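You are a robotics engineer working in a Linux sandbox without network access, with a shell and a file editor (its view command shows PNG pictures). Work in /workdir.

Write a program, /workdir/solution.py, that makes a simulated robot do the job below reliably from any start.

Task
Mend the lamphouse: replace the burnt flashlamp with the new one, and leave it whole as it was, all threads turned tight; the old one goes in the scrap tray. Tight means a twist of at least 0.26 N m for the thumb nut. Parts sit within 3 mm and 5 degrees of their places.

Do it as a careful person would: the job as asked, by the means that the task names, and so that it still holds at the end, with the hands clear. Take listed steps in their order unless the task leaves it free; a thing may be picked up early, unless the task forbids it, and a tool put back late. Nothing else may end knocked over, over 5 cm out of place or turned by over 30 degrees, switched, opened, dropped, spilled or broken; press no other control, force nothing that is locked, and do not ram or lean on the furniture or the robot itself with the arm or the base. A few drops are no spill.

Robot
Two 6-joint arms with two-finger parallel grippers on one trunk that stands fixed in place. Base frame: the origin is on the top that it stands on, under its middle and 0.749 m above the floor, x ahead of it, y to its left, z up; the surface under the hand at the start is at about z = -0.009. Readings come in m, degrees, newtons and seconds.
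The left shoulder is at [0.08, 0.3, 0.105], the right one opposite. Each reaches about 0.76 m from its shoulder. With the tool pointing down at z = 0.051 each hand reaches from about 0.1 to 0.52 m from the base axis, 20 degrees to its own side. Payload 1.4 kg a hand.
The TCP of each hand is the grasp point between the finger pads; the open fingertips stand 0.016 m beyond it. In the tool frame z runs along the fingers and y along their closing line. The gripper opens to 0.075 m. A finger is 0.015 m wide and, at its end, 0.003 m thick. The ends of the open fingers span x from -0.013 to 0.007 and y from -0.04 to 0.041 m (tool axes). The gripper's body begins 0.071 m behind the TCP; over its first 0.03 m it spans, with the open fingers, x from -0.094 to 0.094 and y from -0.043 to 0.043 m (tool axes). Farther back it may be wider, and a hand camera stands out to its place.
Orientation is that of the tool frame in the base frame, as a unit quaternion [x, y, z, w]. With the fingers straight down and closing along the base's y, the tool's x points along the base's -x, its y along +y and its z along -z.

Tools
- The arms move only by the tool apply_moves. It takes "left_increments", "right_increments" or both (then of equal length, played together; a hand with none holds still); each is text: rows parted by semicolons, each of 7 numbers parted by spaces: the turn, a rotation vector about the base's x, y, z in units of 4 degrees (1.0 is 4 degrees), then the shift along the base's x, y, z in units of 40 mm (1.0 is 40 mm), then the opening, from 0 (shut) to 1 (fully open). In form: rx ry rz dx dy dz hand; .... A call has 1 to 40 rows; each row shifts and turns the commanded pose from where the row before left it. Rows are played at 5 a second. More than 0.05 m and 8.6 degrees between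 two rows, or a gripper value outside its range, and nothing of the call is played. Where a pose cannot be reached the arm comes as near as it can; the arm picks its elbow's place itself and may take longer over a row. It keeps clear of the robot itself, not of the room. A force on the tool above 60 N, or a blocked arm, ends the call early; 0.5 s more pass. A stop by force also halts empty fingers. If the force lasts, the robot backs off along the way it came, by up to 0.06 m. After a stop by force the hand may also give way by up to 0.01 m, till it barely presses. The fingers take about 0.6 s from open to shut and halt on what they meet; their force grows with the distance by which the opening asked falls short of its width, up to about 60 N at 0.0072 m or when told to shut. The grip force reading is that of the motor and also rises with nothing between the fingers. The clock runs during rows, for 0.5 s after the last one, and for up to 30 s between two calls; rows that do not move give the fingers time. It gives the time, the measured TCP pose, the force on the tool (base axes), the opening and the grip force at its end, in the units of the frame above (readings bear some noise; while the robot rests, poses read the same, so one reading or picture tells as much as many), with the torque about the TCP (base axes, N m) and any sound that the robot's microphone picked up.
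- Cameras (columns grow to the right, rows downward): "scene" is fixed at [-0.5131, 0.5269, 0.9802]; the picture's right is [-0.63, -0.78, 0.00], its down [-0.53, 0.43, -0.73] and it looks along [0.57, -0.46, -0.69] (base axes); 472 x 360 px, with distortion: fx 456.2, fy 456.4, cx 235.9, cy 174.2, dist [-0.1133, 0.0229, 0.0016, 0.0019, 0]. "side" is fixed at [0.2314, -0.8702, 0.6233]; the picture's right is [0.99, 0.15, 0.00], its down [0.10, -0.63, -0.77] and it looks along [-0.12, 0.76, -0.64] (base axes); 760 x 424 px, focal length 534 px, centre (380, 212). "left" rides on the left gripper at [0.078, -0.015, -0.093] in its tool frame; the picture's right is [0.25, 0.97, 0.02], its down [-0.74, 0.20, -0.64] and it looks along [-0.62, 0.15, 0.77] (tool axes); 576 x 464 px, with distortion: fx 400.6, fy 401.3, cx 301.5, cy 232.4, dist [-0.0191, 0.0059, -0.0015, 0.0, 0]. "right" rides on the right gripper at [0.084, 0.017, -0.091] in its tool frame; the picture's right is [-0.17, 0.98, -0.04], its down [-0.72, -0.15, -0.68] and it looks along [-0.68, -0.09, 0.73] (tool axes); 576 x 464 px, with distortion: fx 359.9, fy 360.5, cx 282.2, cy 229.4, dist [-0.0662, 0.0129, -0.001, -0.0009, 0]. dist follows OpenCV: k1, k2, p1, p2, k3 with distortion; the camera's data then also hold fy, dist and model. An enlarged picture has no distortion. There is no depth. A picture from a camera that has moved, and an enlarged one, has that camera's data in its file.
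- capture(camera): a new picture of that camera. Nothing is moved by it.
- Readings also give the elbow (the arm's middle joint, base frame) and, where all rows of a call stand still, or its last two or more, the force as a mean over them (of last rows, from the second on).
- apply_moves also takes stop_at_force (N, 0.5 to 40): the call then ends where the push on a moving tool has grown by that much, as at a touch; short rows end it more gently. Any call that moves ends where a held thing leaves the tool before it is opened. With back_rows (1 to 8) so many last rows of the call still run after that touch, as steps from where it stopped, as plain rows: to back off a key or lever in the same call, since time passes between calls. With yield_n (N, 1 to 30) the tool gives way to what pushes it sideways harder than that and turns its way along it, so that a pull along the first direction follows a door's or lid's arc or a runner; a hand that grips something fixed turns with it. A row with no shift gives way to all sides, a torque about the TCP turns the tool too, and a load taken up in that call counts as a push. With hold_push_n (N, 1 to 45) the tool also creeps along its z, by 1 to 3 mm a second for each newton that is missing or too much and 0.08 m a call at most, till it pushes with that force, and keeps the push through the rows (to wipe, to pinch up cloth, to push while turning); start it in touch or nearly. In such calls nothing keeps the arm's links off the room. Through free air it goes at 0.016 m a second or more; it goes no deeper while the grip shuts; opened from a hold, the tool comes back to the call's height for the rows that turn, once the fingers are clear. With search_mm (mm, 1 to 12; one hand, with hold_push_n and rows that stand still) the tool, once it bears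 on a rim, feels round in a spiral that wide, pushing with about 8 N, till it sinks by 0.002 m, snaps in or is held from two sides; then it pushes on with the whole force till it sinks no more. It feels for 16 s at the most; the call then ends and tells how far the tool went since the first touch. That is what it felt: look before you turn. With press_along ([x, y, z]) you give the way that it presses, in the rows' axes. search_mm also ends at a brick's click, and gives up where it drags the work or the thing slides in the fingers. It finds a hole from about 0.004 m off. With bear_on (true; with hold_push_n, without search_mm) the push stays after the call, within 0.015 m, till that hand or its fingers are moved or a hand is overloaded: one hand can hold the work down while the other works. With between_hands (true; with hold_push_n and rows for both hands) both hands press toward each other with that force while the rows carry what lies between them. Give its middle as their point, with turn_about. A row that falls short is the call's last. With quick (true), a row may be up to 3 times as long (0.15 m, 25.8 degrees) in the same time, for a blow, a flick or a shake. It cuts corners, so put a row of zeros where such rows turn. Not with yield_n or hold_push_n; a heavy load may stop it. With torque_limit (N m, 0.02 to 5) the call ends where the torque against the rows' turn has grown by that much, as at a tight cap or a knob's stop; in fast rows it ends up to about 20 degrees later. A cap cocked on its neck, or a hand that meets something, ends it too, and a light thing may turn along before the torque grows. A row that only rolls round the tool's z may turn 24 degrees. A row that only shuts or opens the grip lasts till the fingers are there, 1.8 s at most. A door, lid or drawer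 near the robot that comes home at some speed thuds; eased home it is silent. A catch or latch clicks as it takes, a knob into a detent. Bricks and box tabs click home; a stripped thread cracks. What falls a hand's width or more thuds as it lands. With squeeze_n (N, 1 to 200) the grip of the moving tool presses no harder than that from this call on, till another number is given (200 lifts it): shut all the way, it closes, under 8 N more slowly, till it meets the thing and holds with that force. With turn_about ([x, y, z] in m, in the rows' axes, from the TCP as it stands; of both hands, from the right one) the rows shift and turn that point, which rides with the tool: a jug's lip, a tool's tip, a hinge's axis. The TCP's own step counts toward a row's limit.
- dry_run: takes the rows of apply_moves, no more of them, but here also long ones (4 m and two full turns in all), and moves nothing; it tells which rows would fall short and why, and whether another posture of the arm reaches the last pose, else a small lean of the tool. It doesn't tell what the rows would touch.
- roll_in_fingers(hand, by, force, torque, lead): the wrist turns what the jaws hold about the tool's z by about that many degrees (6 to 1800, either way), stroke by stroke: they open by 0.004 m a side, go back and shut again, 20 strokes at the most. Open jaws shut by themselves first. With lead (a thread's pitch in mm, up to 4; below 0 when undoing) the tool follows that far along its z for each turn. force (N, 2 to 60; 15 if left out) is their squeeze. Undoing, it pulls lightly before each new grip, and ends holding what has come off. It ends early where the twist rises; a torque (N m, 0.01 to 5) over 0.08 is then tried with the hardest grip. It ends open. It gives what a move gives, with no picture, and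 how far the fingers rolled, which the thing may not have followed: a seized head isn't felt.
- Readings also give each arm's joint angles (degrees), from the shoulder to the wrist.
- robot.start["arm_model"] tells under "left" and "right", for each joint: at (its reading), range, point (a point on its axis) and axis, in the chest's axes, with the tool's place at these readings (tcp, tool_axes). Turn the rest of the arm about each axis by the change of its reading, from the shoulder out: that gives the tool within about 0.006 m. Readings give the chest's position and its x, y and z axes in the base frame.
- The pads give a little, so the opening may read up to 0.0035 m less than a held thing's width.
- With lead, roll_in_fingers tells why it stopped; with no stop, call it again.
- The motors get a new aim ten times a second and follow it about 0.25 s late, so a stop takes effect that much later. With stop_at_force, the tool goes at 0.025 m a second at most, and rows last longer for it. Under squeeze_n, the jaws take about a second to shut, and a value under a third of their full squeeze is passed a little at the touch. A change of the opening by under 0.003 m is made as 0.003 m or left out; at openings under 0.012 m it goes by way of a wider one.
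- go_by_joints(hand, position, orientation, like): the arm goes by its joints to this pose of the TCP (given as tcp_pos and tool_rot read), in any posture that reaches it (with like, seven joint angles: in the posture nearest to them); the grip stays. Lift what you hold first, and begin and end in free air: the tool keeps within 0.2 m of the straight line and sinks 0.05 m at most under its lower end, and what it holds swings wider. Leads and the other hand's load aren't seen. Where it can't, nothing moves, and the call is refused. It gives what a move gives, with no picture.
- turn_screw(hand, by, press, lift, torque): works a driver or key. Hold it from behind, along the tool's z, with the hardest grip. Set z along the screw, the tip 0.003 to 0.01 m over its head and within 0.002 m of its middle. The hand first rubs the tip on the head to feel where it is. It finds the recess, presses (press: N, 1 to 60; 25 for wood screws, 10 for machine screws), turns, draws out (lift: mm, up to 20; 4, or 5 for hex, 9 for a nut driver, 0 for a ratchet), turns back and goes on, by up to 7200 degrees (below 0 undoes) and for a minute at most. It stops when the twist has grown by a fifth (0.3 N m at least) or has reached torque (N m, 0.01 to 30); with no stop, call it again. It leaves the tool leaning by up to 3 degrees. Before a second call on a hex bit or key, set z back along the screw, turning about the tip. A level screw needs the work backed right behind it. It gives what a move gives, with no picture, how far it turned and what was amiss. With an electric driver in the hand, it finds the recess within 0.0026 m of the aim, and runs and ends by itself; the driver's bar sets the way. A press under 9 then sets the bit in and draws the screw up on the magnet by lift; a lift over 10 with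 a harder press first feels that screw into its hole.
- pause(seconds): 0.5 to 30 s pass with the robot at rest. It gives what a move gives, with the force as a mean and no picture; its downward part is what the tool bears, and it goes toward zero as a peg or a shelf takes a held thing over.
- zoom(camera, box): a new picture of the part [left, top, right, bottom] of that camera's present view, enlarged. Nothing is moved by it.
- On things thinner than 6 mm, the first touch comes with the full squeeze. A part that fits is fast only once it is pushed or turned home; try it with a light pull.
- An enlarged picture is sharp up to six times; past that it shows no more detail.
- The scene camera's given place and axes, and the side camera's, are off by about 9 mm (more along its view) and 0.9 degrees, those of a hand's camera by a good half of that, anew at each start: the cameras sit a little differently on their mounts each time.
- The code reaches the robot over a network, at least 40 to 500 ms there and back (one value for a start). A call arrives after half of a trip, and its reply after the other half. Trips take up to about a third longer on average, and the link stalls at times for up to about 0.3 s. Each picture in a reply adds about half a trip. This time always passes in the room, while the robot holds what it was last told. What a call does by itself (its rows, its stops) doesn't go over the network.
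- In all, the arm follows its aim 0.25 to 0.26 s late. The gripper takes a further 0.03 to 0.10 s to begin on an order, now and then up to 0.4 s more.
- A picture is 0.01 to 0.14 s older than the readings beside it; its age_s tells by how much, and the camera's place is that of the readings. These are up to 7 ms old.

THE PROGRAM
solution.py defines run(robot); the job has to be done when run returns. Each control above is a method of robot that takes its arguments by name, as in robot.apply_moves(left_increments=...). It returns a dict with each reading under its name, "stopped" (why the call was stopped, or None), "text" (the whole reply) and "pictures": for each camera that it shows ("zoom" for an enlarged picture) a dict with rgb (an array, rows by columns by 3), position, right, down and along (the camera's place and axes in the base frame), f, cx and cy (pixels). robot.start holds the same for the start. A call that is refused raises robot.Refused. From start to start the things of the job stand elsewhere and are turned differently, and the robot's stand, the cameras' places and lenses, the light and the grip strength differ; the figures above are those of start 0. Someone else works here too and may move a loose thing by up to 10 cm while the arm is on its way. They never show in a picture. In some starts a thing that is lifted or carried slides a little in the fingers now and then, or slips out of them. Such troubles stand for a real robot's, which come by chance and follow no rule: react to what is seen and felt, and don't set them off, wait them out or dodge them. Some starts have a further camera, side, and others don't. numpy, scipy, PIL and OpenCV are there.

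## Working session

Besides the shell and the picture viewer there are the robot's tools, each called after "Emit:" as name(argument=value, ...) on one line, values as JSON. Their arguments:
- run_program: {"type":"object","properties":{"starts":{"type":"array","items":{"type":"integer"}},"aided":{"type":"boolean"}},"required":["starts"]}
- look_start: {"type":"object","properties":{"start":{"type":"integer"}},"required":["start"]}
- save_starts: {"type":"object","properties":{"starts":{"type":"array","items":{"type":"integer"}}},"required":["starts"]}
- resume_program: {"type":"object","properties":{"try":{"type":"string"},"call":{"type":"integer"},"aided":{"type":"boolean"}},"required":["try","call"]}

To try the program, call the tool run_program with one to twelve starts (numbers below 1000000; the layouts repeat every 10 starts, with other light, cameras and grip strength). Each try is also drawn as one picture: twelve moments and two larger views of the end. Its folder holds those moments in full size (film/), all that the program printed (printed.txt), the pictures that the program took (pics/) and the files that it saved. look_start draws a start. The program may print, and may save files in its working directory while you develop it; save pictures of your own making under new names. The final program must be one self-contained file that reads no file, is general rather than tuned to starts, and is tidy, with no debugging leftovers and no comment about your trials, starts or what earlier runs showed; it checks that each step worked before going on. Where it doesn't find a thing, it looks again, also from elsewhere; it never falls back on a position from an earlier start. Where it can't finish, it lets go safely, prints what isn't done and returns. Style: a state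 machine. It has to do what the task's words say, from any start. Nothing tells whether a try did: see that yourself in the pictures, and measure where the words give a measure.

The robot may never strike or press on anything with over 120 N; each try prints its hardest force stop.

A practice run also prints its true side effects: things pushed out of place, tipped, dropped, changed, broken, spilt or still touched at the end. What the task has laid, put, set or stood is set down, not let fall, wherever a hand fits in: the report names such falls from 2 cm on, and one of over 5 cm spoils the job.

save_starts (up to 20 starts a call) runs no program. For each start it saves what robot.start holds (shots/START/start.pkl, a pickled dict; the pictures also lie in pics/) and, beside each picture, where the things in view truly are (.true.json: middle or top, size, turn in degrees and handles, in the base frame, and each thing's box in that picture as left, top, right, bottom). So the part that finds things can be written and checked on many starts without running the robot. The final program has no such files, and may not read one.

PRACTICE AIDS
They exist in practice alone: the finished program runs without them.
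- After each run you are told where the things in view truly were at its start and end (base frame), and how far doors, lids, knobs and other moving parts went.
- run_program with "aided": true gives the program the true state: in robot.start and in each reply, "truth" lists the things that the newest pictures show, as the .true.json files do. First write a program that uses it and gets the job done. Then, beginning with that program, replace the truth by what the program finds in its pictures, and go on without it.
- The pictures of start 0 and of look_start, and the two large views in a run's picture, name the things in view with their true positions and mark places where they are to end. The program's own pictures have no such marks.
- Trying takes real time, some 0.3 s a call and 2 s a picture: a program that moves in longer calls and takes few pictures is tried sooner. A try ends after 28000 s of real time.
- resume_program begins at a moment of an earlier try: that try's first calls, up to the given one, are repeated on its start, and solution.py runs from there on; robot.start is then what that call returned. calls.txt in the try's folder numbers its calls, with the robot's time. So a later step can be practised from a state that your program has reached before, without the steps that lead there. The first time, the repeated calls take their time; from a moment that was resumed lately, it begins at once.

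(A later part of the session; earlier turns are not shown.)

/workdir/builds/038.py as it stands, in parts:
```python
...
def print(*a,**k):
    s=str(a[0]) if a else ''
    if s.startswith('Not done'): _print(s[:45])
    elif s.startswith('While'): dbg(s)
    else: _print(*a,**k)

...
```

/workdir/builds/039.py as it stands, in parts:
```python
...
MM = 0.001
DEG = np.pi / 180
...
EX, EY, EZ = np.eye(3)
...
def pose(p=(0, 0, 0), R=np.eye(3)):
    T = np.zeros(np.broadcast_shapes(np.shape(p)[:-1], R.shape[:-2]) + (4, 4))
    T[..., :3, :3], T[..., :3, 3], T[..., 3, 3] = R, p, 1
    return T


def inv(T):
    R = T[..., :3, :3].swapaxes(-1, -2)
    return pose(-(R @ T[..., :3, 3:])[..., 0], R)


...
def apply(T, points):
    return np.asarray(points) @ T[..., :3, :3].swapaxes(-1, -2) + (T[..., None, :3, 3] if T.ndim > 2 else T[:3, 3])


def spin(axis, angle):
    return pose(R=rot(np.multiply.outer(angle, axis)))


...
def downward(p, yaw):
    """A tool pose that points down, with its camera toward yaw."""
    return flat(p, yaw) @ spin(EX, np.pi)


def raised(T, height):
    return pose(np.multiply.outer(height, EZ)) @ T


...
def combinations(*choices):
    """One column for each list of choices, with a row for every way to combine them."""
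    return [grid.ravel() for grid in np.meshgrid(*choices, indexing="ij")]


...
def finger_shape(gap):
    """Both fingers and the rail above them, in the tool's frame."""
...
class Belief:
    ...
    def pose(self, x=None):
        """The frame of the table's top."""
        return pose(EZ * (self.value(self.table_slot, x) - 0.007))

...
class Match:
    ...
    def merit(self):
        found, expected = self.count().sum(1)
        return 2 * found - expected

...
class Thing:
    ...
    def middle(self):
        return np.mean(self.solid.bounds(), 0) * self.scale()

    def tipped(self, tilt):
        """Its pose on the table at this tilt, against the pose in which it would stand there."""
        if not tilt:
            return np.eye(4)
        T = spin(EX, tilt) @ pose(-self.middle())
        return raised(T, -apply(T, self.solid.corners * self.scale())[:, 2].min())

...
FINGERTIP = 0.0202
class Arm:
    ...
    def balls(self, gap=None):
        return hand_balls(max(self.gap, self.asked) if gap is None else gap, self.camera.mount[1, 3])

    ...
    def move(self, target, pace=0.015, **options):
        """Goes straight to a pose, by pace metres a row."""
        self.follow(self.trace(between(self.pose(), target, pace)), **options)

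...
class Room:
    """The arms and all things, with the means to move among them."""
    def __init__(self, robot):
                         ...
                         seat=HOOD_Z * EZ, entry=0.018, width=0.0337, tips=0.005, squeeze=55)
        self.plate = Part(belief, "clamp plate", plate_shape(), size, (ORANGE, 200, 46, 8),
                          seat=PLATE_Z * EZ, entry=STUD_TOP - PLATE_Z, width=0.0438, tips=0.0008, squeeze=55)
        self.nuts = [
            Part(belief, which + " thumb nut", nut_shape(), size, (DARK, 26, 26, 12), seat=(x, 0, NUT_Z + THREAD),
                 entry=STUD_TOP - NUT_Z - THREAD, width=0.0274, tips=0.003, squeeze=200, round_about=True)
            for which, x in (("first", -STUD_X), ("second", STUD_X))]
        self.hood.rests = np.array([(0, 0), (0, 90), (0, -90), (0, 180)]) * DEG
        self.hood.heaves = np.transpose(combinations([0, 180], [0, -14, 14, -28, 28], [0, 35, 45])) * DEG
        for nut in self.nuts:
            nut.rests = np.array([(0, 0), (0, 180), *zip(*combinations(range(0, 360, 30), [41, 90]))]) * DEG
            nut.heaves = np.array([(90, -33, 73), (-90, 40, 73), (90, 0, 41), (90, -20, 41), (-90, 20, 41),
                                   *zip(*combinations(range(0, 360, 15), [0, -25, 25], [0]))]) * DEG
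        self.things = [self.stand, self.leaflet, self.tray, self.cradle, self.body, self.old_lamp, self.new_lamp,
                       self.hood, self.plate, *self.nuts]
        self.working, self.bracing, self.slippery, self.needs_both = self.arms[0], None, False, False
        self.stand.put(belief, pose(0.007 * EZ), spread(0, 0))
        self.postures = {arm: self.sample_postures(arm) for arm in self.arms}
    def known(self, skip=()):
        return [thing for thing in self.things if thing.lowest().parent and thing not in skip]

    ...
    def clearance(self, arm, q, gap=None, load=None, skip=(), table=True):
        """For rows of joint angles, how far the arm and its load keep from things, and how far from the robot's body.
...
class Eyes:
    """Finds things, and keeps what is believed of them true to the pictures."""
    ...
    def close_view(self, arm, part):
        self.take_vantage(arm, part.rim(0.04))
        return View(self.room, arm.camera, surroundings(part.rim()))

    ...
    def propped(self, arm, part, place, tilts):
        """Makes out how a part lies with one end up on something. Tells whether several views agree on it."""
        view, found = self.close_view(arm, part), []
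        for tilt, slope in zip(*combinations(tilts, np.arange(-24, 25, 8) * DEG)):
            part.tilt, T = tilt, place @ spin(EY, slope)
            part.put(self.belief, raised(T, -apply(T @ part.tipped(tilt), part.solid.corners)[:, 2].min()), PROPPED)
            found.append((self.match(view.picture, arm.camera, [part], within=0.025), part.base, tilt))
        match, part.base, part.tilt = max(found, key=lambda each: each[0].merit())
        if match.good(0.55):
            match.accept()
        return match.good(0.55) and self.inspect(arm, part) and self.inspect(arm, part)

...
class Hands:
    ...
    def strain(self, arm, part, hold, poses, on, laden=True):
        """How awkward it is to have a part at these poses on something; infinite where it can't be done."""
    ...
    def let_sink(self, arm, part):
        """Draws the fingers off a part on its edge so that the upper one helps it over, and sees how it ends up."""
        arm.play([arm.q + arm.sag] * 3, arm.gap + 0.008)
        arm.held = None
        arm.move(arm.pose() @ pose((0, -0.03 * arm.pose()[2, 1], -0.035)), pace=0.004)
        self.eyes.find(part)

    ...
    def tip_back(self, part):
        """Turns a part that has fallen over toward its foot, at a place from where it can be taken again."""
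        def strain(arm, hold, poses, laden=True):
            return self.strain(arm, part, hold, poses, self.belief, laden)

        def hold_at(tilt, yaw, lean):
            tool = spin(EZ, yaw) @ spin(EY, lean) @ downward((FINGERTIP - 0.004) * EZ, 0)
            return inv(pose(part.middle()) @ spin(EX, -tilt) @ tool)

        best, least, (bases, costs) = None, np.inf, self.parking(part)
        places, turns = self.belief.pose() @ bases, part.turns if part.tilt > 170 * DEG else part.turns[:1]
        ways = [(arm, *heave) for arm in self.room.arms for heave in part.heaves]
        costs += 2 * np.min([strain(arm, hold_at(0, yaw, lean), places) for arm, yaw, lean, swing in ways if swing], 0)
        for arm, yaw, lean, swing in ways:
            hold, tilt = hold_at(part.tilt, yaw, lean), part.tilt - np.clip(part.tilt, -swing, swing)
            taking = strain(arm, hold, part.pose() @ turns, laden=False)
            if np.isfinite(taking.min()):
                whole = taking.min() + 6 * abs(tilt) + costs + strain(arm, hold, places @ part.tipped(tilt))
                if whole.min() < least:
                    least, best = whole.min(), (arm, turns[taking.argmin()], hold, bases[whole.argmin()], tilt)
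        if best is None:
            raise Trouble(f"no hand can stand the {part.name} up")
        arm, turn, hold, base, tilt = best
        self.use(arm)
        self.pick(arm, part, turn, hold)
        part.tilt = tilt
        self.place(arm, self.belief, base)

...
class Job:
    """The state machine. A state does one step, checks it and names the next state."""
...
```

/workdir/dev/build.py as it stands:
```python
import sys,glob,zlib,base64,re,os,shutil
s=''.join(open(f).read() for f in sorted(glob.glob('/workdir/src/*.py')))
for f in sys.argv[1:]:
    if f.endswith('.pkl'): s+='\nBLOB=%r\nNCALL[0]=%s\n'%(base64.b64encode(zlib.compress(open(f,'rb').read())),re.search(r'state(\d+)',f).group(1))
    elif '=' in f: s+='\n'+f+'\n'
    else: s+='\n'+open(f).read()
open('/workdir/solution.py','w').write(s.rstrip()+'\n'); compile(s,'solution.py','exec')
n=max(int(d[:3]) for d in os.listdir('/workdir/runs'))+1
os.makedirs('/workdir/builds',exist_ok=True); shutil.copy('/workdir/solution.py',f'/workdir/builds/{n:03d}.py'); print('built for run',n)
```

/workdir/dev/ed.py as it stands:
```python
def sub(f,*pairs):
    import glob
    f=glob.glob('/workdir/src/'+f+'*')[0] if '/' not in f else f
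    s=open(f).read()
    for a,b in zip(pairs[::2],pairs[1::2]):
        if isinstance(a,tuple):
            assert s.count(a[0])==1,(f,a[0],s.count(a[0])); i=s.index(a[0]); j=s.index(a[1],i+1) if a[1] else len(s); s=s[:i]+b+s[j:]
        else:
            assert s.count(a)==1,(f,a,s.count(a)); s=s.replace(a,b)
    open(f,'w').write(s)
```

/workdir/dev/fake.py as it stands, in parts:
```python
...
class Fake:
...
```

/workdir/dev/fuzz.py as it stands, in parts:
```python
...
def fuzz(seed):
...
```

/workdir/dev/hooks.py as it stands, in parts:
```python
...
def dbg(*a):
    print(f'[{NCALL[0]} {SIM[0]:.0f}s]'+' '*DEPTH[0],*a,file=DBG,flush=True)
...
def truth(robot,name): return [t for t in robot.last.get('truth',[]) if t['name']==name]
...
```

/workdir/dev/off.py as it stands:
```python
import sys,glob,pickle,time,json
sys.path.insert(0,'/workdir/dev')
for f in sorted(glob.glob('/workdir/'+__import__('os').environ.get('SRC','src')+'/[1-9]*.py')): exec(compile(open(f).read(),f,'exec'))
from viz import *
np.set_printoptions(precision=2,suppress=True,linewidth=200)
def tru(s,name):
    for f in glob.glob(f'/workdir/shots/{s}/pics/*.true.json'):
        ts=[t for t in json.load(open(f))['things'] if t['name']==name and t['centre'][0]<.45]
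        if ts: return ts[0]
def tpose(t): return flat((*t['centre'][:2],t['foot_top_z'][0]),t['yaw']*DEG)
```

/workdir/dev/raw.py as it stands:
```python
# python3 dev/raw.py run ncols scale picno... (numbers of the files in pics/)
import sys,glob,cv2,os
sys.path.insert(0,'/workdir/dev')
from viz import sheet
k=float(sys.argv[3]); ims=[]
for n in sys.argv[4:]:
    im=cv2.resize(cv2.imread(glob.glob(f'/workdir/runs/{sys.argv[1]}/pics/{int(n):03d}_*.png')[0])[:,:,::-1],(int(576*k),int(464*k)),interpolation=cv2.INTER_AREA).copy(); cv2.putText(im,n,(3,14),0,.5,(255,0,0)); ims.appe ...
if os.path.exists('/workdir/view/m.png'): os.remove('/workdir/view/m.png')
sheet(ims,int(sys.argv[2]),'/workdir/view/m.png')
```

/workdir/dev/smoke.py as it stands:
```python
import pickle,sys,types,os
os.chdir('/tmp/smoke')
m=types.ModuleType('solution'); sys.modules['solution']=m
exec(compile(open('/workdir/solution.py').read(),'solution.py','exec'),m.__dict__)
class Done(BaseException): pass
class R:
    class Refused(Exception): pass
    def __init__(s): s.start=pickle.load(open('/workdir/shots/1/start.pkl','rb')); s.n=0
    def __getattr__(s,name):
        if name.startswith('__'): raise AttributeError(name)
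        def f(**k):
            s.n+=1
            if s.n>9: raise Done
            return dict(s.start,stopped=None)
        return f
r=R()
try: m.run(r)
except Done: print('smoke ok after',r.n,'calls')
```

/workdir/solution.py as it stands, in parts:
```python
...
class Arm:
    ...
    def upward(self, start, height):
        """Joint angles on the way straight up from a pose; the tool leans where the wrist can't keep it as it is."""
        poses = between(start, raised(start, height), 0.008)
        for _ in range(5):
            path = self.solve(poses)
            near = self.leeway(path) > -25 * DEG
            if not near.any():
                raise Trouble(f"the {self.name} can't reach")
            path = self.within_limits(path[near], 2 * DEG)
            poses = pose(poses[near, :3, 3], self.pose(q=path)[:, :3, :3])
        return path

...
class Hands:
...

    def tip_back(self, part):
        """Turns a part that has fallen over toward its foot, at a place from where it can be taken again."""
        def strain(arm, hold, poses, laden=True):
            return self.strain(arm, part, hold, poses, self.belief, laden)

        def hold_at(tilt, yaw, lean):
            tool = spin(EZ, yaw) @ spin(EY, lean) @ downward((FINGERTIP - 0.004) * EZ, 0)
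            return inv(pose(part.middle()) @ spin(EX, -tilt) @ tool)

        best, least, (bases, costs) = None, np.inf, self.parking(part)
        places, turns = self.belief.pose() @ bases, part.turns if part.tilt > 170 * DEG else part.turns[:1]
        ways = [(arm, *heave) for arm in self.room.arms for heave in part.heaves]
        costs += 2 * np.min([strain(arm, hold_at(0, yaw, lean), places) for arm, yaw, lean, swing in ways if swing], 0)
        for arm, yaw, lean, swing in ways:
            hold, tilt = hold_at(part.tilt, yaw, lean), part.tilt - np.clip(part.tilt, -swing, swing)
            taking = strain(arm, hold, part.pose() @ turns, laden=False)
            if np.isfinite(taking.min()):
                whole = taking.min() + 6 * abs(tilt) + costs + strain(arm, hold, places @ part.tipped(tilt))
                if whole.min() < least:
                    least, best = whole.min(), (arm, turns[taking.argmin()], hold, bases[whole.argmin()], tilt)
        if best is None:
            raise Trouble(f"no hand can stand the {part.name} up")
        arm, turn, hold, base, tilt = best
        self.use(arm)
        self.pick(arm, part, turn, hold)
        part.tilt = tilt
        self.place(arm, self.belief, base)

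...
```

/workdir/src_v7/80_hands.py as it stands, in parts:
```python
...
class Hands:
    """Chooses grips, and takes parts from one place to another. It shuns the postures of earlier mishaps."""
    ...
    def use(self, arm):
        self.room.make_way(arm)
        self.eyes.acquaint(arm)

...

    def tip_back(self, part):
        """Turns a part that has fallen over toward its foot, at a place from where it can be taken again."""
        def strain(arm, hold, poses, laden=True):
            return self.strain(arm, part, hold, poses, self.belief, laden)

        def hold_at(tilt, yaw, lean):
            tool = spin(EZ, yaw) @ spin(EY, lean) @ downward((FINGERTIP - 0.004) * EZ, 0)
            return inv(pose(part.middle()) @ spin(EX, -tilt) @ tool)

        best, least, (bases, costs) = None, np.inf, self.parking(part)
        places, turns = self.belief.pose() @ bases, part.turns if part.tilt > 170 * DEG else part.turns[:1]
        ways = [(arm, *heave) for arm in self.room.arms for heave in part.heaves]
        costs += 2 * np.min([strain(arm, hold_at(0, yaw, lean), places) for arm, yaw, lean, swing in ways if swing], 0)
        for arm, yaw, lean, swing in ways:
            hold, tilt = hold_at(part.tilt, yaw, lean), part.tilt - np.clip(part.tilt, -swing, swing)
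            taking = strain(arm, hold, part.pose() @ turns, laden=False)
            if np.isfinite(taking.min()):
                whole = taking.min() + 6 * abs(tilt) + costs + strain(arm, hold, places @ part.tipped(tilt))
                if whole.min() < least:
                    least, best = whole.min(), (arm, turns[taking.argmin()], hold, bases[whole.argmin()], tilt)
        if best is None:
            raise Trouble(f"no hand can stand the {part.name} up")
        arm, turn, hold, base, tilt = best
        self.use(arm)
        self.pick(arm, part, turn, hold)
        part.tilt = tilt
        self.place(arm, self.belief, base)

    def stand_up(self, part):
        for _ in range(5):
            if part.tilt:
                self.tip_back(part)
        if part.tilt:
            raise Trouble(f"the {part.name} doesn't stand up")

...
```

View /workdir/runs/039_start150/film.png

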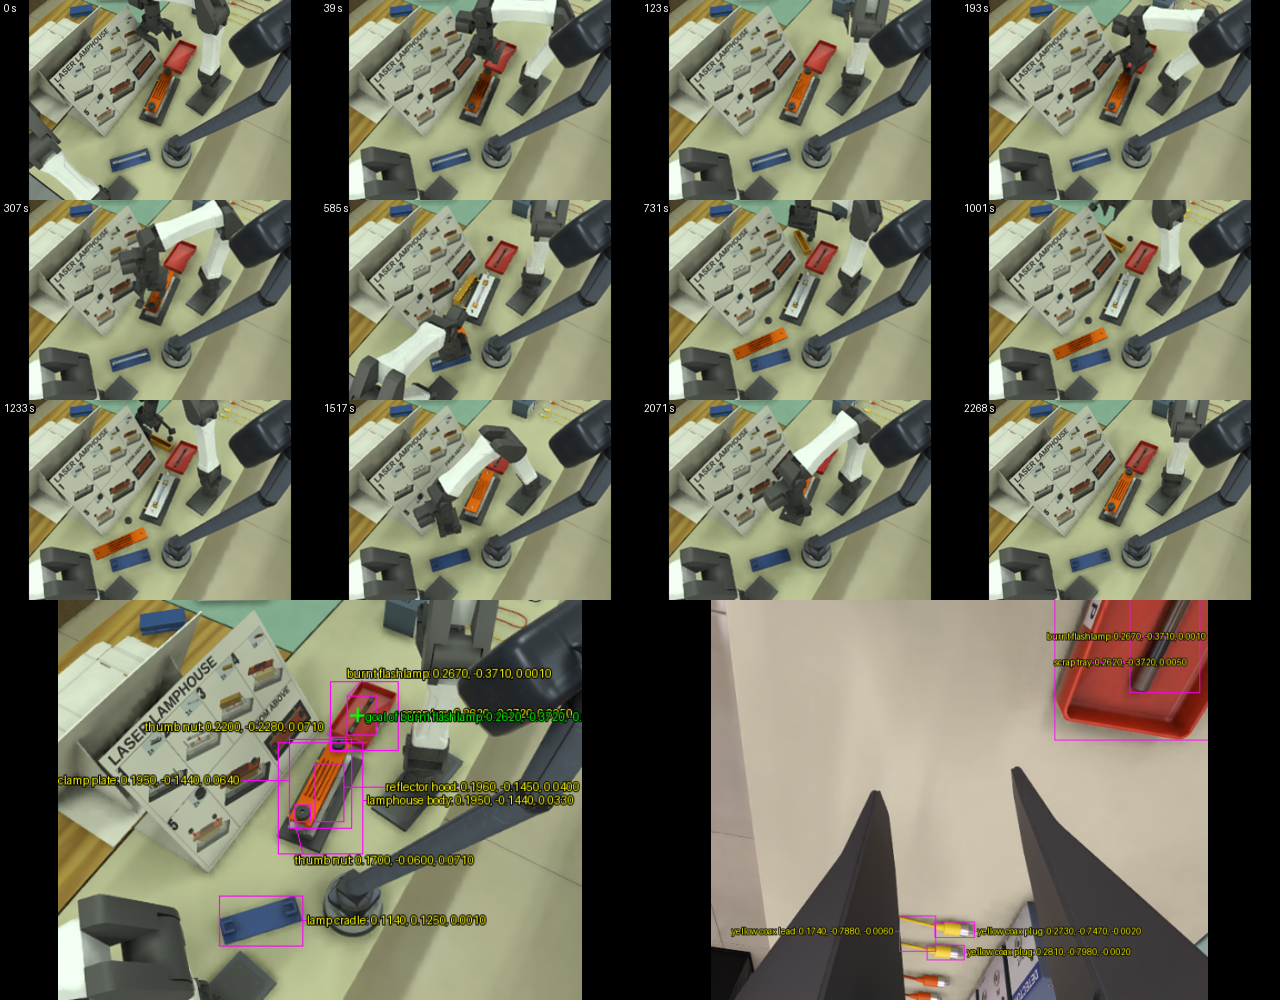

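```bash
cd /workdir; cmp solution.py builds/final_v7.py && echo same; rm -f view/m.png; python3 dev/raw.py 039_start150 6 0.38 376 553 566 588 607 620 640 658 669 687 706 719 736 757 770 792 809 823 841 858 872 893 921 932 952 970 983 1005 1023 1035
```

```text
same
```

View /workdir/view/m.png

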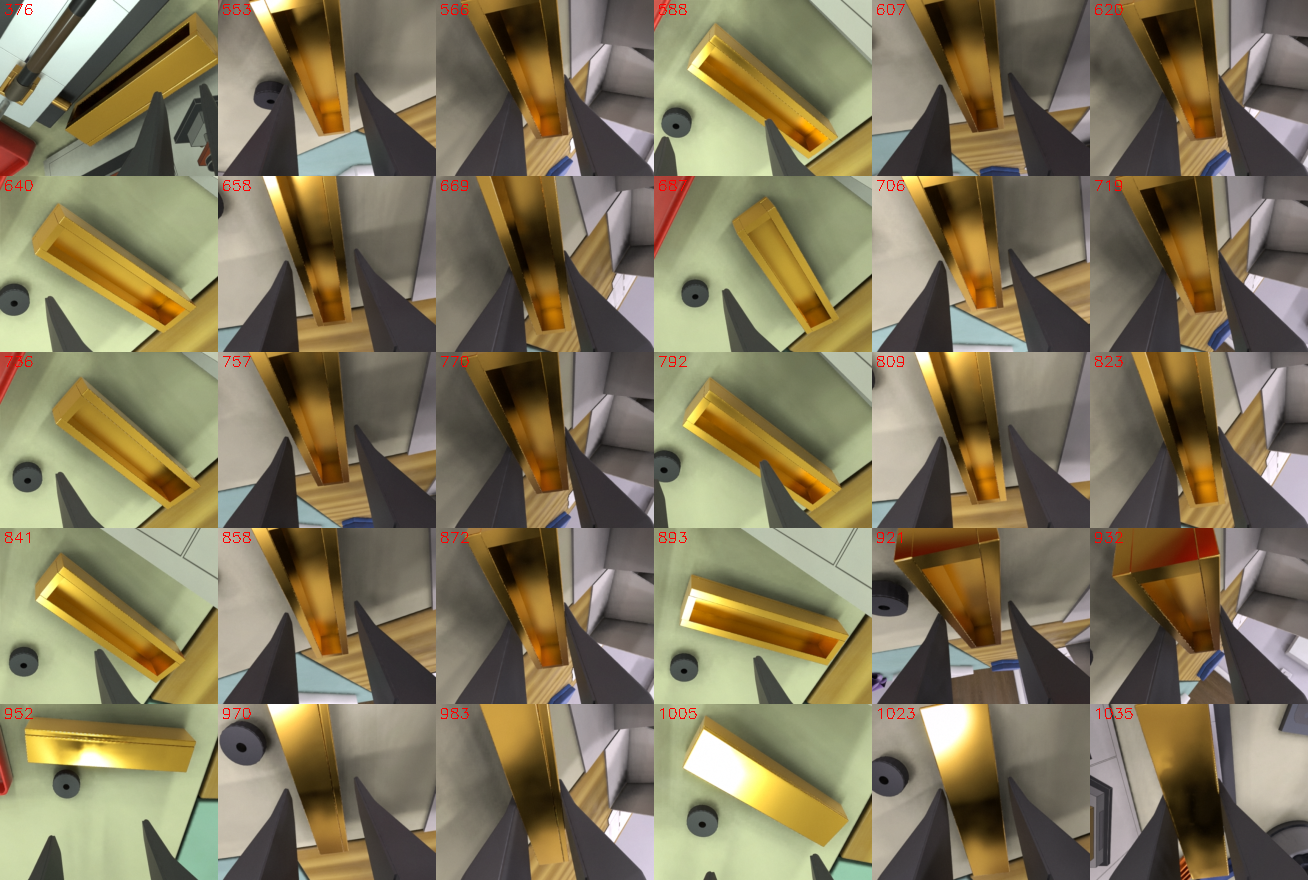

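```bash
cd /workdir
rm -f view/m.png; python3 dev/raw.py 039_start150 5 0.4 372 380 384 489 491 493 505 511 528 533
python3 - <<'EOF'
import numpy as np
V=142*33.7*27.8; v=130*21.4*22; z=(V*13.9-v*11)/(V-v)
print('centre of mass over foot',z,'tip from upside down',np.degrees(np.arctan(16.85/(27.8-z))),'from side to foot',np.degrees(np.arctan(z/16.85)))
EOF
```

```text
centre of mass over foot 16.370991277753678 tip from upside down 55.851761744586035 from side to foot 44.17391759444633
```

View /workdir/view/m.png

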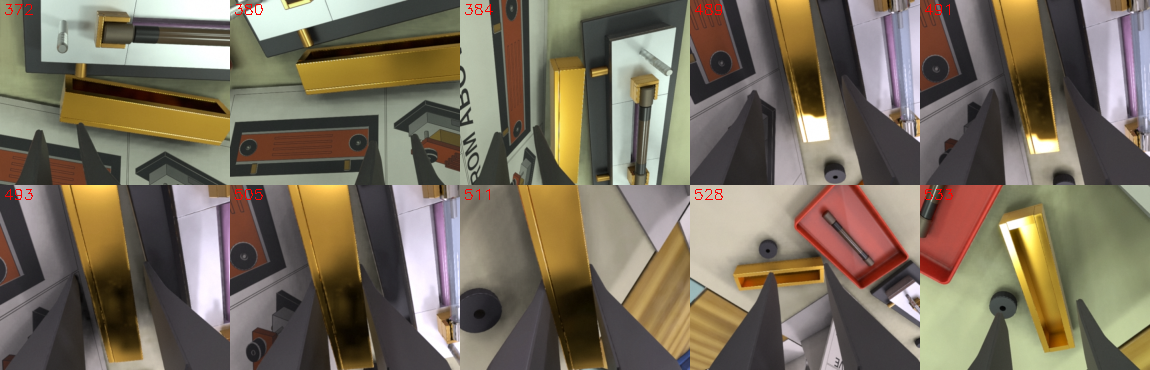

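```bash
cd /workdir/dev; cat > t33.py <<'EOF'
from fake import *
job=Job(Fake(0)); R=job.room; part=R.hood; arm=R.arms[0]
def hold_at(tilt,yaw,lean):
    tool=spin(EZ,yaw)@spin(EY,lean)@downward((FINGERTIP-0.004)*EZ,0)
    return inv(pose(part.middle())@spin(EX,-tilt)@tool)
for tilt,w in ((180,.0337),(90,.0278)):
  for swing in (45,52,58,63):
    row=[]
    for lean in (-28,-14,0,14,28):
        lo=[]
        for yaw in (0,180):
            T=part.tipped((tilt-swing)*DEG)@inv(hold_at(tilt*DEG,yaw*DEG,lean*DEG))
            c=finger_shape(w+.008).corners; z=apply(T,c)[:,2]; b=arm.balls(w+.008); zb=apply(T,b[:,:3])[:,2]-b[:,3]
            lo.append((z[c[:,2]>-.02].min(),z[c[:,2]<-.02].min(),zb[-10:].min()))
        row.append('%4.0f%4.0f%4.0f'%tuple(np.min(lo,0)/MM))
    print(tilt,swing,' |'.join(row))
EOF
python3 t33.py; sed -n 1,60p hooks.py | cut -c1-220
```

```text
180 45    5  -3  13 |   6  18  31 |   6  38  46 |   5  34  46 |   4  28  31
180 52    3  -7   7 |   4  11  23 |   4  28  36 |   3  25  35 |   2  20  25
180 58    2 -11   1 |   2   5  15 |   3  19  26 |   2  17  26 |   1  12  18
180 63    1 -14  -4 |   1  -1   8 |   1  12  17 |   1  10  17 |  -0   6  12
90 45    7  -1  13 |   8  20  31 |   8  40  46 |   7  36  46 |   6  31  31
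90 52    5  -6   7 |   6  13  22 |   6  30  35 |   5  27  35 |   4  22  24
90 58    3  -9   0 |   4   6  14 |   4  20  25 |   3  18  25 |   2  14  17
90 63    2 -13  -5 |   2   1   7 |   3  12  16 |   2  10  16 |   1   7  11
# ---- dev hooks
import pickle as _pk, time as _tm, os as _os, zlib as _zl, base64 as _b64, traceback as _tb, functools as _ft
np.set_printoptions(precision=1,suppress=True,linewidth=200)
LOG=[]; DBG=open(_os.environ.get('DBG','dbg.txt'),'w'); NCALL=[0]; T0=_tm.time(); SIM=[0]; DEPTH=[0]; JOB=[None]; BLOB=None; STOP=None; OVERLAY=[None]
def dbg(*a):
    print(f'[{NCALL[0]} {SIM[0]:.0f}s]'+' '*DEPTH[0],*a,file=DBG,flush=True)
def _slim(r):
    r=dict(r); r.pop('text',None)
    if r.get('pictures'): r['pictures']={c:{k:v for k,v in d.items() if k!='rgb'} for c,d in r['pictures'].items()}
    return r
class Rec:
    def __init__(s,robot):
        s.r=robot; s.start=robot.start; s.Refused=robot.Refused; s.last=dict(robot.start); LOG.append(('start',{},_slim(robot.start)))
    def __getattr__(s,name):
        if name.startswith('__'): raise AttributeError(name)
        def f(**kw):
            try: r=getattr(s.r,name)(**kw)
            except s.Refused as e:
                NCALL[0]+=1; dbg('REFUSED',name,e); LOG.append((name,kw,{'refused':str(e)})); raise
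            NCALL[0]+=1; LOG.append((name,kw,_slim(r))); s.last.update(r); SIM[0]=r.get('time_s',SIM[0])
            odd={k:v for k,v in r.items() if not k.startswith(('left_','right_','chest','truth','text','pictures','time_s','taken')) and v and 'joints allow' not in k}
            if odd and not (name=='dry_run' and not any('short' in k for k in odd)): dbg('!',name,str(odd)[:230])
            return r
        return f
def dump(): _pk.dump(LOG,open('log.pkl','wb')); dbg('real s',int(_tm.time()-T0),'cpu',int(_tm.process_time()))
def truth(robot,name): return [t for t in robot.last.get('truth',[]) if t['name']==name]
def _name(a):
    if isinstance(a,Arm): return a.side[0].upper()
    if isinstance(a,Thing): return a.name.replace(' ','_')
    if isinstance(a,Belief): return 'table'
    if isinstance(a,(bool,np.bool_)): return str(a)
    if isinstance(a,(float,int,np.floating)): return '%.4g'%a
    return ''
def _trace(cls,*names,after=None):
    for n in names:
        raw=cls.__dict__[n]; fn=raw.__func__ if isinstance(raw,staticmethod) else raw
        def w(*a,_fn=fn,_n=n,**k):
            if not after: dbg(_n,*[x for x in map(_name,a) if x])
            DEPTH[0]+=1
            try: r=_fn(*a,**k)
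            except Trouble as e:
                if not getattr(e,'told',0): dbg('TROUBLE',e); e.told=1
                raise
            finally: DEPTH[0]-=1
            if after: dbg(_n,*[x for x in map(_name,a) if x],'->',_name(r),after(r,*a,**k))
            return r
        setattr(cls,n,staticmethod(w) if isinstance(raw,staticmethod) else w)
_mm=lambda d:np.round(d/spread(1,1),1)
_match=Belief.match
def _m(self,picture,camera,things,screens,within):
    m=_match(self,picture,camera,things,screens,within)
    tag=' '.join(f'{t.name.split()[-1][-5:]}={m.share(t):.2f}/{m.count(t)[1].sum():.0f}' for t in things if m.count(t)[1].sum()>0)
    d=np.zeros(6) if m.x is None else offset(inv(things[0].pose())@camera.pose()@pose((0,0,.13)),inv(things[0].pose(m.x))@camera.pose(m.x)@pose((0,0,.13)))/spread(1,1)
    dbg(f'~fit {camera.name} {m.share():.2f} z={m.surprise:.1f} d={np.linalg.norm(d[:3]):.1f}mm/{np.linalg.norm(d[3:]):.1f} |',tag)
    if OVERLAY[0]: OVERLAY[0](picture,m,tag)
    elif m.x is not None and not _os.environ.get('DBG'):
        d=picture.__dict__.setdefault('fits',{}); key=things[0].name
        if key not in d or m.merit()>d[key][0]+3:
            d[key]=(m.merit(),[(o.pixels,o.support()) for o in m.lines if o.count],tag); im=np.clip(picture.rgb,0,255).astype(np.uint8)
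            for _,ls,_ in d.values():
```

```bash
cd /workdir; cat > /tmp/e.py <<'EOF'
exec(open('/workdir/dev/ed.py').read())
sub('60','''        self.hood.heaves = np.transpose(combinations([0, 180], [0, -14, 14, -28, 28], [0, 35, 45])) * DEG
''','''        self.hood.heaves = np.array([(yaw, lean, swing) for yaw in (0, 180) for lean in (0, -14, 14, -28, 28)
                                     for swing in (0, 35, 45, 61) if swing - lean < 75]) * DEG
''')
sub('70','''        view, found = self.close_view(arm, part), []
''','''        view, found, supposed = self.close_view(arm, part), [], part.tilt
''','''        match, part.base, part.tilt = max(found, key=lambda each: each[0].merit())
''','''        match, part.base, part.tilt = max(found, key=lambda each: each[0].merit() + 3 * (each[2] == supposed))
''')
EOF
python3 /tmp/e.py; cd dev; cat > t34.py <<'EOF'
# which swings does tip_back choose for a hood lying at its parking place
import fuzz as F
from fake import *
W=float(sys.argv[1]); import inspect,textwrap
src=open('/workdir/src/80_hands.py').read(); i=src.index('    def tip_back'); j=src.index('    def stand_up')
g=Hands.tip_back.__globals__; ns={}
exec(textwrap.dedent(src[i:j]).replace('6 * abs(tilt)','%f * abs(tilt)'%W).replace('    self.use(arm)\n','    LOGS.append("%d>%d(%.1f)"%(round(part.tilt/DEG),round(tilt/DEG),least-W*abs(tilt)))\n    self.use(arm)\n'),g,ns)
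g['LOGS']=LOGS=[]; g['W']=W; Hands.tip_back=ns['tip_back']
su=Hands.stand_up
class Done(Exception): pass
def stand(s,part):
    if part is s.room.hood and part.parent is s.belief:
        part.tilt=np.pi; su(s,part); raise Done
    su(s,part)
Hands.stand_up=stand
def find(s,part):
    t=part.tilt/DEG; part.tilt=(180 if t>124 else 90 if t>46 else 0)*DEG
Eyes.find=find
import io,contextlib
for seed in range(*map(int,sys.argv[2:])):
    LOGS.clear()
    with contextlib.redirect_stdout(io.StringIO()) as o: F.fuzz(seed)
    print(seed,*LOGS[:8],o.getvalue().split('|')[1].split('CRASH')[0][:150].strip(),flush=True)
EOF
(timeout 500 python3 t34.py 6 0 12 > /tmp/a.txt 2>&1 &); timeout 500 python3 t34.py 14 0 12 > /tmp/b.txt 2>&1; sleep 15; cat /tmp/a.txt; echo; cat /tmp/b.txt
```

```text
0 180>119(3.2) fit the reflector hood: no hand can stand the reflector hood up. fit the reflector hood: no hand can stand the reflector hood up. fit the reflector h
1 180>119(5.2) 90>29(4.5) 
2 180>135(1.6) 180>119(1.4) 90>55(0.9) 90>45(1.3) 
3 180>145(2.1) 180>145(3.8) 180>145(2.8) 180>145(3.6) 180>145(2.2) 180>145(2.3) 180>145(2.5) 180>145(3.7) fit the reflector hood: the left hand can't reach. fit the reflector hood: the left hand can't reach. fit the reflector hood: the reflector hood does
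4 180>119(3.1) 90>29(0.2) 
5 180>119(0.2) 90>29(0.7) 
6 180>119(10.4) 90>29(1.6) 180>119(0.1) 90>29(0.0) fit the reflector hood: there is no free way for the left hand.
7 180>119(0.1) 180>119(0.2) 90>29(0.1) 
8 180>119(0.9) 90>29(0.7) 

0 180>119(3.2) fit the reflector hood: no hand can stand the reflector hood up. fit the reflector hood: no hand can stand the reflector hood up. fit the reflector h
1 180>119(5.2) 90>29(4.5) 
2 180>119(3.3) 90>45(2.3) 
3 180>145(2.1) 180>119(6.8) 90>29(0.0) 
4 180>119(3.1) 90>29(0.2) 
5 180>119(0.2) 90>29(0.7) 
6 180>119(10.4) 90>29(1.6) 180>119(0.1) 90>29(0.0) fit the reflector hood: there is no free way for the left hand.
7 180>119(0.1) 180>119(0.2) 90>29(0.1) 
8 180>119(0.9) 90>29(0.7) 
9 180>119(3.0) 90>29(0.0) 
10 180>135(2.7) 180>119(6.0) 180>135(5.3) 180>119(6.3) 90>29(6.4) fit the reflector hood: there is no free way for the right hand.
11 180>119(1.1) 90>29(0.0) 
```

```bash
cd /workdir; pkill -f t34.py; sed -i 's/6 \* abs(tilt)/14 * abs(tilt)/' src/80_hands.py; cd dev; sed -i "s/replace('6 \* abs(tilt)'/replace('14 * abs(tilt)'/; s/o.getvalue().split('|')\[1\].split('CRASH')\[0\]\[:150\]/o.getvalue().split('CRASH')[0][:260]/" t34.py; (timeout 500 python3 t34.py 14 12 24 > /tmp/a.txt 2>&1 &); timeout 500 python3 t34.py 14 0 100 10 > /tmp/b.txt 2>&1; sleep 15; cat /tmp/a.txt; echo; cat /tmp/b.txt
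```

```text
12 180>119(1.0) 90>29(0.9) 12 FAIL 23s low -1 harsh -1 slip 14 lamp cradle->[186. 253.] |
13 180>135(4.4) 180>119(9.1) 180>119(0.2) 13 FAIL 34s low -10 harsh 2 slip 15 | fit the reflector hood: there is no free way for the left hand. fit the reflector hood: there is no free way for the left hand. get ready again: there is no free way for the left hand. get ready again: there is no free way
14 180>119(3.4) 90>29(0.0) 14 FAIL 36s low 2 harsh 5 slip 15 |
15 180>119(1.3) 180>119(4.7) 90>29(4.7) 15 FAIL 38s low 0 harsh 2 slip 1 reflector hood->[433. 507.] |
16 180>135(6.4) 180>119(10.7) 90>45(8.0) 16 FAIL 39s low -1 harsh 1 slip 15 |
17 180>119(0.9) 90>29(0.1) 17 FAIL 35s low -1 harsh 2 slip 99 |

0 180>119(3.2) 0 FAIL 31s low 9 harsh 6 slip 16 reflector hood->[ 492. -338.] | fit the reflector hood: no hand can stand the reflector hood up. fit the reflector hood: no hand can stand the reflector hood up. fit the reflector hood: no hand can stand the reflector hood up.
10 180>135(2.7) 180>119(6.0) 180>135(5.3) 180>119(6.3) 90>29(6.4) 10 FAIL 45s low -1 harsh 6 slip 1 | fit the reflector hood: there is no free way for the right hand.
20 180>119(5.9) 90>29(5.7) 20 FAIL 29s low -7 harsh 5 slip 15 lamp cradle->[145. 189.] |
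30 180>119(6.3) 180>119(6.6) 90>29(5.0) 30 FAIL 36s low 4 harsh 7 slip 2 | fit the reflector hood: the right hand can't reach.
40 180>119(1.6) 180>119(3.4) 180>119(1.7) 90>29(1.4) 40 FAIL 35s low -1 harsh -1 slip 99 reflector hood->[ 478. -386.] | fit the reflector hood: the right hand can't reach.
50 180>119(6.6) 90>29(8.3) 50 FAIL 25s low -4 harsh -2 slip 14 |
60 180>119(5.2) 90>29(6.9) 60 FAIL 28s low -3 harsh 7 slip 16 lamp cradle->[142. 189.] |
70 180>119(3.9) 180>119(4.5) 90>29(5.7) 70 FAIL 41s low -11 harsh 6 slip 99 scrap tray->[ 282. -450.] | fit the reflector hood: the right hand can't reach.
80 180>119(1.2) 180>119(1.0) 90>29(0.9) 80 FAIL 62s low -0 harsh 0 slip 1 reflector hood->[192.  90.] |
90 180>119(2.5) 90>29(2.3) 90 FAIL 30s low -1 harsh -1 slip 99 lamp cradle->[156. 169.] |
```

```bash
cd /workdir; pkill -f t34.py; cat > /tmp/e.py <<'EOF'
exec(open('/workdir/dev/ed.py').read())
sub('80','''        arm.move(arm.pose() @ pose((0, -0.03 * arm.pose()[2, 1], -0.035)), pace=0.004)
''','''        arm.move(arm.pose() @ pose((0, 0.042 * arm.pose()[2, 1:3].prod(), -0.035)), pace=0.004)
''','''            if np.isfinite(taking.min()):
                whole = taking.min() + 14 * abs(tilt) + costs + strain(arm, hold, places @ part.tipped(tilt))
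                if whole.min() < least:
                    least, best = whole.min(), (arm, turns[taking.argmin()], hold, bases[whole.argmin()], tilt)
''','''            whole, tipped = taking.min() + 14 * abs(tilt) + costs, places @ part.tipped(tilt)
            if whole.min() < least:
                drawn_off = strain(arm, raised(hold, 0.035), tipped, laden=False)
                whole += np.maximum(strain(arm, hold, tipped), drawn_off)
            if whole.min() < least:
                least, best = whole.min(), (arm, turns[taking.argmin()], hold, bases[whole.argmin()], tilt)
''')
sub('60','for swing in (0, 35, 45, 61)','for swing in (61, 45, 35, 0)')
EOF
python3 /tmp/e.py; cd dev; (timeout 520 python3 t34.py 14 11 23 > /tmp/a.txt 2>&1 &); timeout 520 python3 t34.py 14 0 100 10 > /tmp/b.txt 2>&1; sleep 40; cat /tmp/a.txt; echo; cat /tmp/b.txt
```

```text
11 180>119(1.1) 90>29(0.0) 11 FAIL 30s low 6 harsh 6 slip 99 |
12 180>119(1.0) 90>29(0.9) 12 FAIL 21s low 7 harsh -1 slip 14 lamp cradle->[186. 253.] |
13 180>135(4.4) 180>119(9.7) 180>119(0.5) 13 FAIL 33s low -6 harsh 2 slip 15 | fit the reflector hood: there is no free way for the left hand. fit the reflector hood: there is no free way for the left hand. get ready again: there is no free way for the left hand. get ready again: there is no free way
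14 180>119(3.4) 90>29(0.2) 14 FAIL 36s low 6 harsh 5 slip 15 |
15 180>119(2.5) 180>119(5.1) 90>29(4.6) 15 FAIL 35s low 6 harsh 2 slip 1 reflector hood->[433. 507.] |
16 180>135(6.9) 180>135(6.9) 180>135(5.4) 180>135(7.4) 180>135(6.4) 180>135(6.6) 180>135(4.6) 180>135(5.8) 16 FAIL 183s low -7 harsh 1 slip 15 | fit the reflector hood: the reflector hood doesn't stand up. fit the reflector hood: the reflector hood doesn't stand up. fit the reflector hood: there is no free way for the left hand. fit the reflector hood: the reflecto

0 180>119(4.1) 0 FAIL 27s low 9 harsh 6 slip 16 reflector hood->[ 492. -338.] | fit the reflector hood: no hand can stand the reflector hood up. fit the reflector hood: no hand can stand the reflector hood up. fit the reflector hood: no hand can stand the reflector hood up.
10 180>135(2.7) 180>119(7.1) 180>135(5.3) 180>119(6.3) 90>29(7.1) 10 FAIL 43s low 6 harsh 6 slip 1 | fit the reflector hood: there is no free way for the right hand.
20 180>119(6.8) 90>45(3.8) 20 FAIL 23s low 8 harsh 5 slip 15 lamp cradle->[145. 189.] |
30 180>119(6.6) 90>29(5.2) 30 FAIL 30s low 7 harsh 7 slip 2 |
40 180>119(2.0) 180>119(3.5) 90>29(1.5) 40 FAIL 28s low 7 harsh -1 slip 99 reflector hood->[ 478. -386.] |
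50 180>119(6.6) 90>29(9.4) 50 FAIL 25s low 0 harsh -2 slip 14 |
60 180>119(5.2) 90>29(6.9) 60 FAIL 32s low 2 harsh 7 slip 16 lamp cradle->[142. 189.] |
70 180>119(5.1) 90>29(4.5) 70 FAIL 30s low 4 harsh 6 slip 99 scrap tray->[ 282. -450.] |
80 180>119(1.2) 180>119(1.0) 90>29(1.0) 80 FAIL 51s low 6 harsh 0 slip 1 reflector hood->[192.  90.] |
90 180>119(2.7) 90>29(2.3) 90 FAIL 28s low 7 harsh -1 slip 99 lamp cradle->[156. 169.] |
```

```bash
cd /workdir/dev; pkill -f t34.py; cat > t35.py <<'EOF'
import sys; seeds=sys.argv[1:]; sys.argv=['x','14','0','0']
exec(open('t34.py').read())
rt=Room.route
class Stop(BaseException): pass
def route(s,arm,goal,margin):
    try: return rt(s,arm,goal,margin)
    except Trouble as e:
        ends=np.array([arm.q,goal])
        print(e,'held',arm.held and arm.held.name,'margin',margin,LOGS,file=sys.stderr)
        print(np.round(ends/DEG),np.round(arm.pose(q=ends)[:,:3,3]/MM),np.round(arm.pose(q=ends)[:,:3,2],2),np.round(s.clearance(arm,ends)/MM,1),file=sys.stderr)
        for t in s.known(): 
            c=s.clearance(arm,ends,skip=[o for o in s.things if o is not t],table=False)[0]
            if c.min()<.03: print('  ',t.name,np.round(c/MM,1),file=sys.stderr)
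        raise Stop
Room.route=route
for seed in seeds:
    LOGS.clear()
    try: F.fuzz(int(seed))
    except Stop: pass
EOF
python3 t35.py 13 10 2>&1 | tail -30
```

```text
there is no free way for the left hand held reflector hood margin 0.01 ['180>135(4.4)', '180>119(9.7)']
[[ 21.  -7. 131.  57. 115.  97.]
 [ 67.  38.  97. -19. 109.  86.]] [[ 274.  255.   37.]
 [ 305. -256.   65.]] [[ 0.13  0.45 -0.88]
 [ 0.66 -0.62 -0.43]] [[ 8.  23.2]
 [73.2 48.8]]
   stand [131.5  27.1]
   leaflet [17.  23.2]
   scrap tray [131.5  27.1]
   lamp cradle [45.9 27.1]
   lamphouse [18.  27.1]
   burnt flashlamp [131.5  27.1]
   new flashlamp [62.8 27.1]
   reflector hood [131.5  27.1]
   clamp plate [27.3 27.1]
   first thumb nut [56.2 27.1]
   second thumb nut [103.5  27.1]
there is no free way for the right hand held reflector hood margin 0.01 ['180>135(2.7)', '180>119(7.1)']
[[  -7.   20.  105.   45.   92.    4.]
 [ -22.    2.  150.  -20.   49. -111.]] [[ 412. -353.   25.]
 [ 439. -380.   52.]] [[ 0.24 -0.06 -0.97]
 [ 0.8   0.38 -0.47]] [[ 8.  10.2]
 [59.3 58.1]]
   leaflet [19.  10.2]
   scrap tray [26.3 39.4]
```

```bash
cd /workdir; cat > /tmp/e.py <<'EOF'
exec(open('/workdir/dev/ed.py').read())
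sub('80','''    def tip_back(self, part):
        """Turns a part that has fallen over toward its foot, at a place from where it can be taken again."""
''','''    def tip_back(self, part, urge):
        """Turns a part that has fallen over toward its foot, at a place from where it can be taken again.

        The greater the urge, the more awkward a posture is put up with to turn it far."""
''','14 * abs(tilt)','urge * abs(tilt)','''        for _ in range(5):
            if part.tilt:
                self.tip_back(part)
''','''        for urge in (6, 6, 12, 18, 24):
            if part.tilt:
                self.tip_back(part, urge)
''')
EOF
python3 /tmp/e.py; cat > dev/flip.py <<'EOF'
# scenario: the parked hood is turned upside down first (by lying to the belief), then the job goes on
DONE=[]
_su=Hands.stand_up
def _su2(self,part):
    if part is self.room.hood and JOB[0].state==9 and part.parent is self.belief:
        while len(DONE)<4 and part.tilt<3 and 9 not in DONE:
            DONE.append(1); true=part.tilt; part.tilt=-part.tilt if part.tilt else np.pi
            try: self.tip_back(part,12)
            except Trouble as e:
                if part.parent is self.belief and 'no hand' in str(e): part.tilt=true; DONE.append(9)
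                raise
        if 9 not in DONE: dbg('FORCED',round(part.tilt/DEG))
        DONE.append(9)
    _su(self,part)
Hands.stand_up=_su2
_ls=Hands.let_sink
def _ls2(self,arm,part):
    t=part.tilt; _ls(self,arm,part)
    dbg('SUNK',round(t/DEG),'->',round(part.tilt/DEG),[t['tilt'] for t in truth(arm.robot,part.name)])
Hands.let_sink=_ls2
_print=print
def print(*a,**k):
    s=str(a[0]) if a else ''
    if s.startswith('Not done'): _print(s[:45])
    elif s.startswith('While'): dbg(s)
    else: _print(*a,**k)
EOF
grep -n "tip_back\|stand_up\|let_sink\|propped" dev/hooks.py | cut -c1-260; python3 dev/build.py dev/hooks.py dev/flip.py STOP=10; python3 dev/smoke.py; cd dev; sed -i "s/^exec(textwrap.*/exec(textwrap.dedent(src[i:j]).replace('    self.use(arm)\\\\n','    LOGS.append(\"%d>%d(%.1f)\"%(round(part.tilt\/DEG),round(tilt\/DEG),least-urge*abs(tilt)))\\\\n    self.use(arm)\\\\n'),g,ns)/" t34.py; (timeout 300 python3 t34.py 14 3 24 10 > /tmp/a.txt 2>&1 &); timeout 300 python3 t34.py 14 6 27 10; cat /tmp/a.txt; cd ..
```

```text
84:_trace(Hands,'shove','seek','tip_back','let_sink','abandon')
90:_trace(Eyes,'propped',after=lambda r,s,a,t,*p:'pitch %.0f roll %.0f'%tuple(np.arcsin(t.pose()[2,:2])/DEG))
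built for run 40
sim 0.0 calls 9 real 0 cpu 0
smoke ok after 10 calls
6 180>145(8.0) 180>119(0.7) 90>29(0.2) 6 FAIL 35s low 6 harsh 1 slip 15 |
16 180>135(6.9) 180>145(4.9) 180>135(5.4) 180>135(7.4) 180>135(6.4) 180>145(5.2) 180>135(4.6) 180>135(5.8) 16 FAIL 142s low -7 harsh 1 slip 15 | fit the reflector hood: the reflector hood doesn't stand up. fit the reflector hood: the reflector hood doesn't stand up. fit the reflector hood: there is no free way for the left hand. fit the reflector hood: the reflecto
26 180>180(2.6) 180>119(0.8) 90>29(0.8) 26 FAIL 29s low 7 harsh 4 slip 99 scrap tray->[ 184. -233.] |
3 180>145(2.2) 180>119(6.9) 90>29(0.0) 3 FAIL 34s low 6 harsh -0 slip 15 reflector hood->[278. 212.] |
13 180>145(2.4) 180>145(5.2) 180>119(9.7) 13 FAIL 44s low 7 harsh 2 slip 15 | fit the reflector hood: there is no free way for the left hand. fit the reflector hood: there is no free way for the left hand. get ready again: there is no free way for the left hand. get ready again: there is no free way f
23 180>119(3.2) 180>119(4.3) 90>29(0.0) 23 FAIL 37s low 6 harsh 7 slip 99 reflector hood->[267. 165.] |
```

```bash
cd /workdir/dev; sed -i 's/        raise Stop/        if not arm.held: raise Stop\n        raise/' t35.py; sed -i 's/if c.min()<.03/if c.min()<.02/' t35.py; python3 t35.py 13 2>&1 | tail -22
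```

```text
there is no free way for the left hand held reflector hood margin 0.01 ['180>145(2.4)', '180>145(5.2)', '180>119(9.7)']
[[ 24. -11. 112.  80. 115.  95.]
 [ 64.  36. 101. -23.  92.  77.]] [[ 269.  243.  135.]
 [ 289. -249.   65.]] [[ 0.17  0.44 -0.88]
 [ 0.46 -0.78 -0.43]] [[53.   7.3]
 [62.3 40.1]]
   leaflet [58.7  7.3]
there is no free way for the left hand held reflector hood margin 0.01 ['180>145(2.4)', '180>145(5.2)', '180>119(9.7)']
[[ 24. -11. 112.  80. 115.  95.]
 [ 73.  40.  90.  -1. 136. 107.]] [[ 269.  243.  135.]
 [ 314. -237.   65.]] [[ 0.17  0.44 -0.88]
 [ 0.86 -0.28 -0.43]] [[53.  16. ]
 [62.3 48.3]]
   leaflet [58.7 16. ]
there is no free way for the left hand held reflector hood margin 0.01 ['180>145(2.4)', '180>145(5.2)', '180>119(9.7)']
[[ 24. -11. 112.  80. 115.  95.]
 [ 67.  33. 105. -23. 107.  85.]] [[ 269.  243.  135.]
 [ 290. -235.   65.]] [[ 0.17  0.44 -0.88]
 [ 0.62 -0.66 -0.43]] [[53.   5.1]
 [62.3 40.1]]
   leaflet [58.7  5.1]
13 FAIL 30s low 7 harsh 2 slip 15 | fit the reflector hood: there is no free way for the left hand. fit the reflector hood: there is no free way for the left hand. get ready again: there is no free way for the left hand. get ready again: there is no free way for the left hand. get ready again: there is no free way for the left hand. let go safely: there is no free way for the left hand. let go safely: there is no free way for the left hand.
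```

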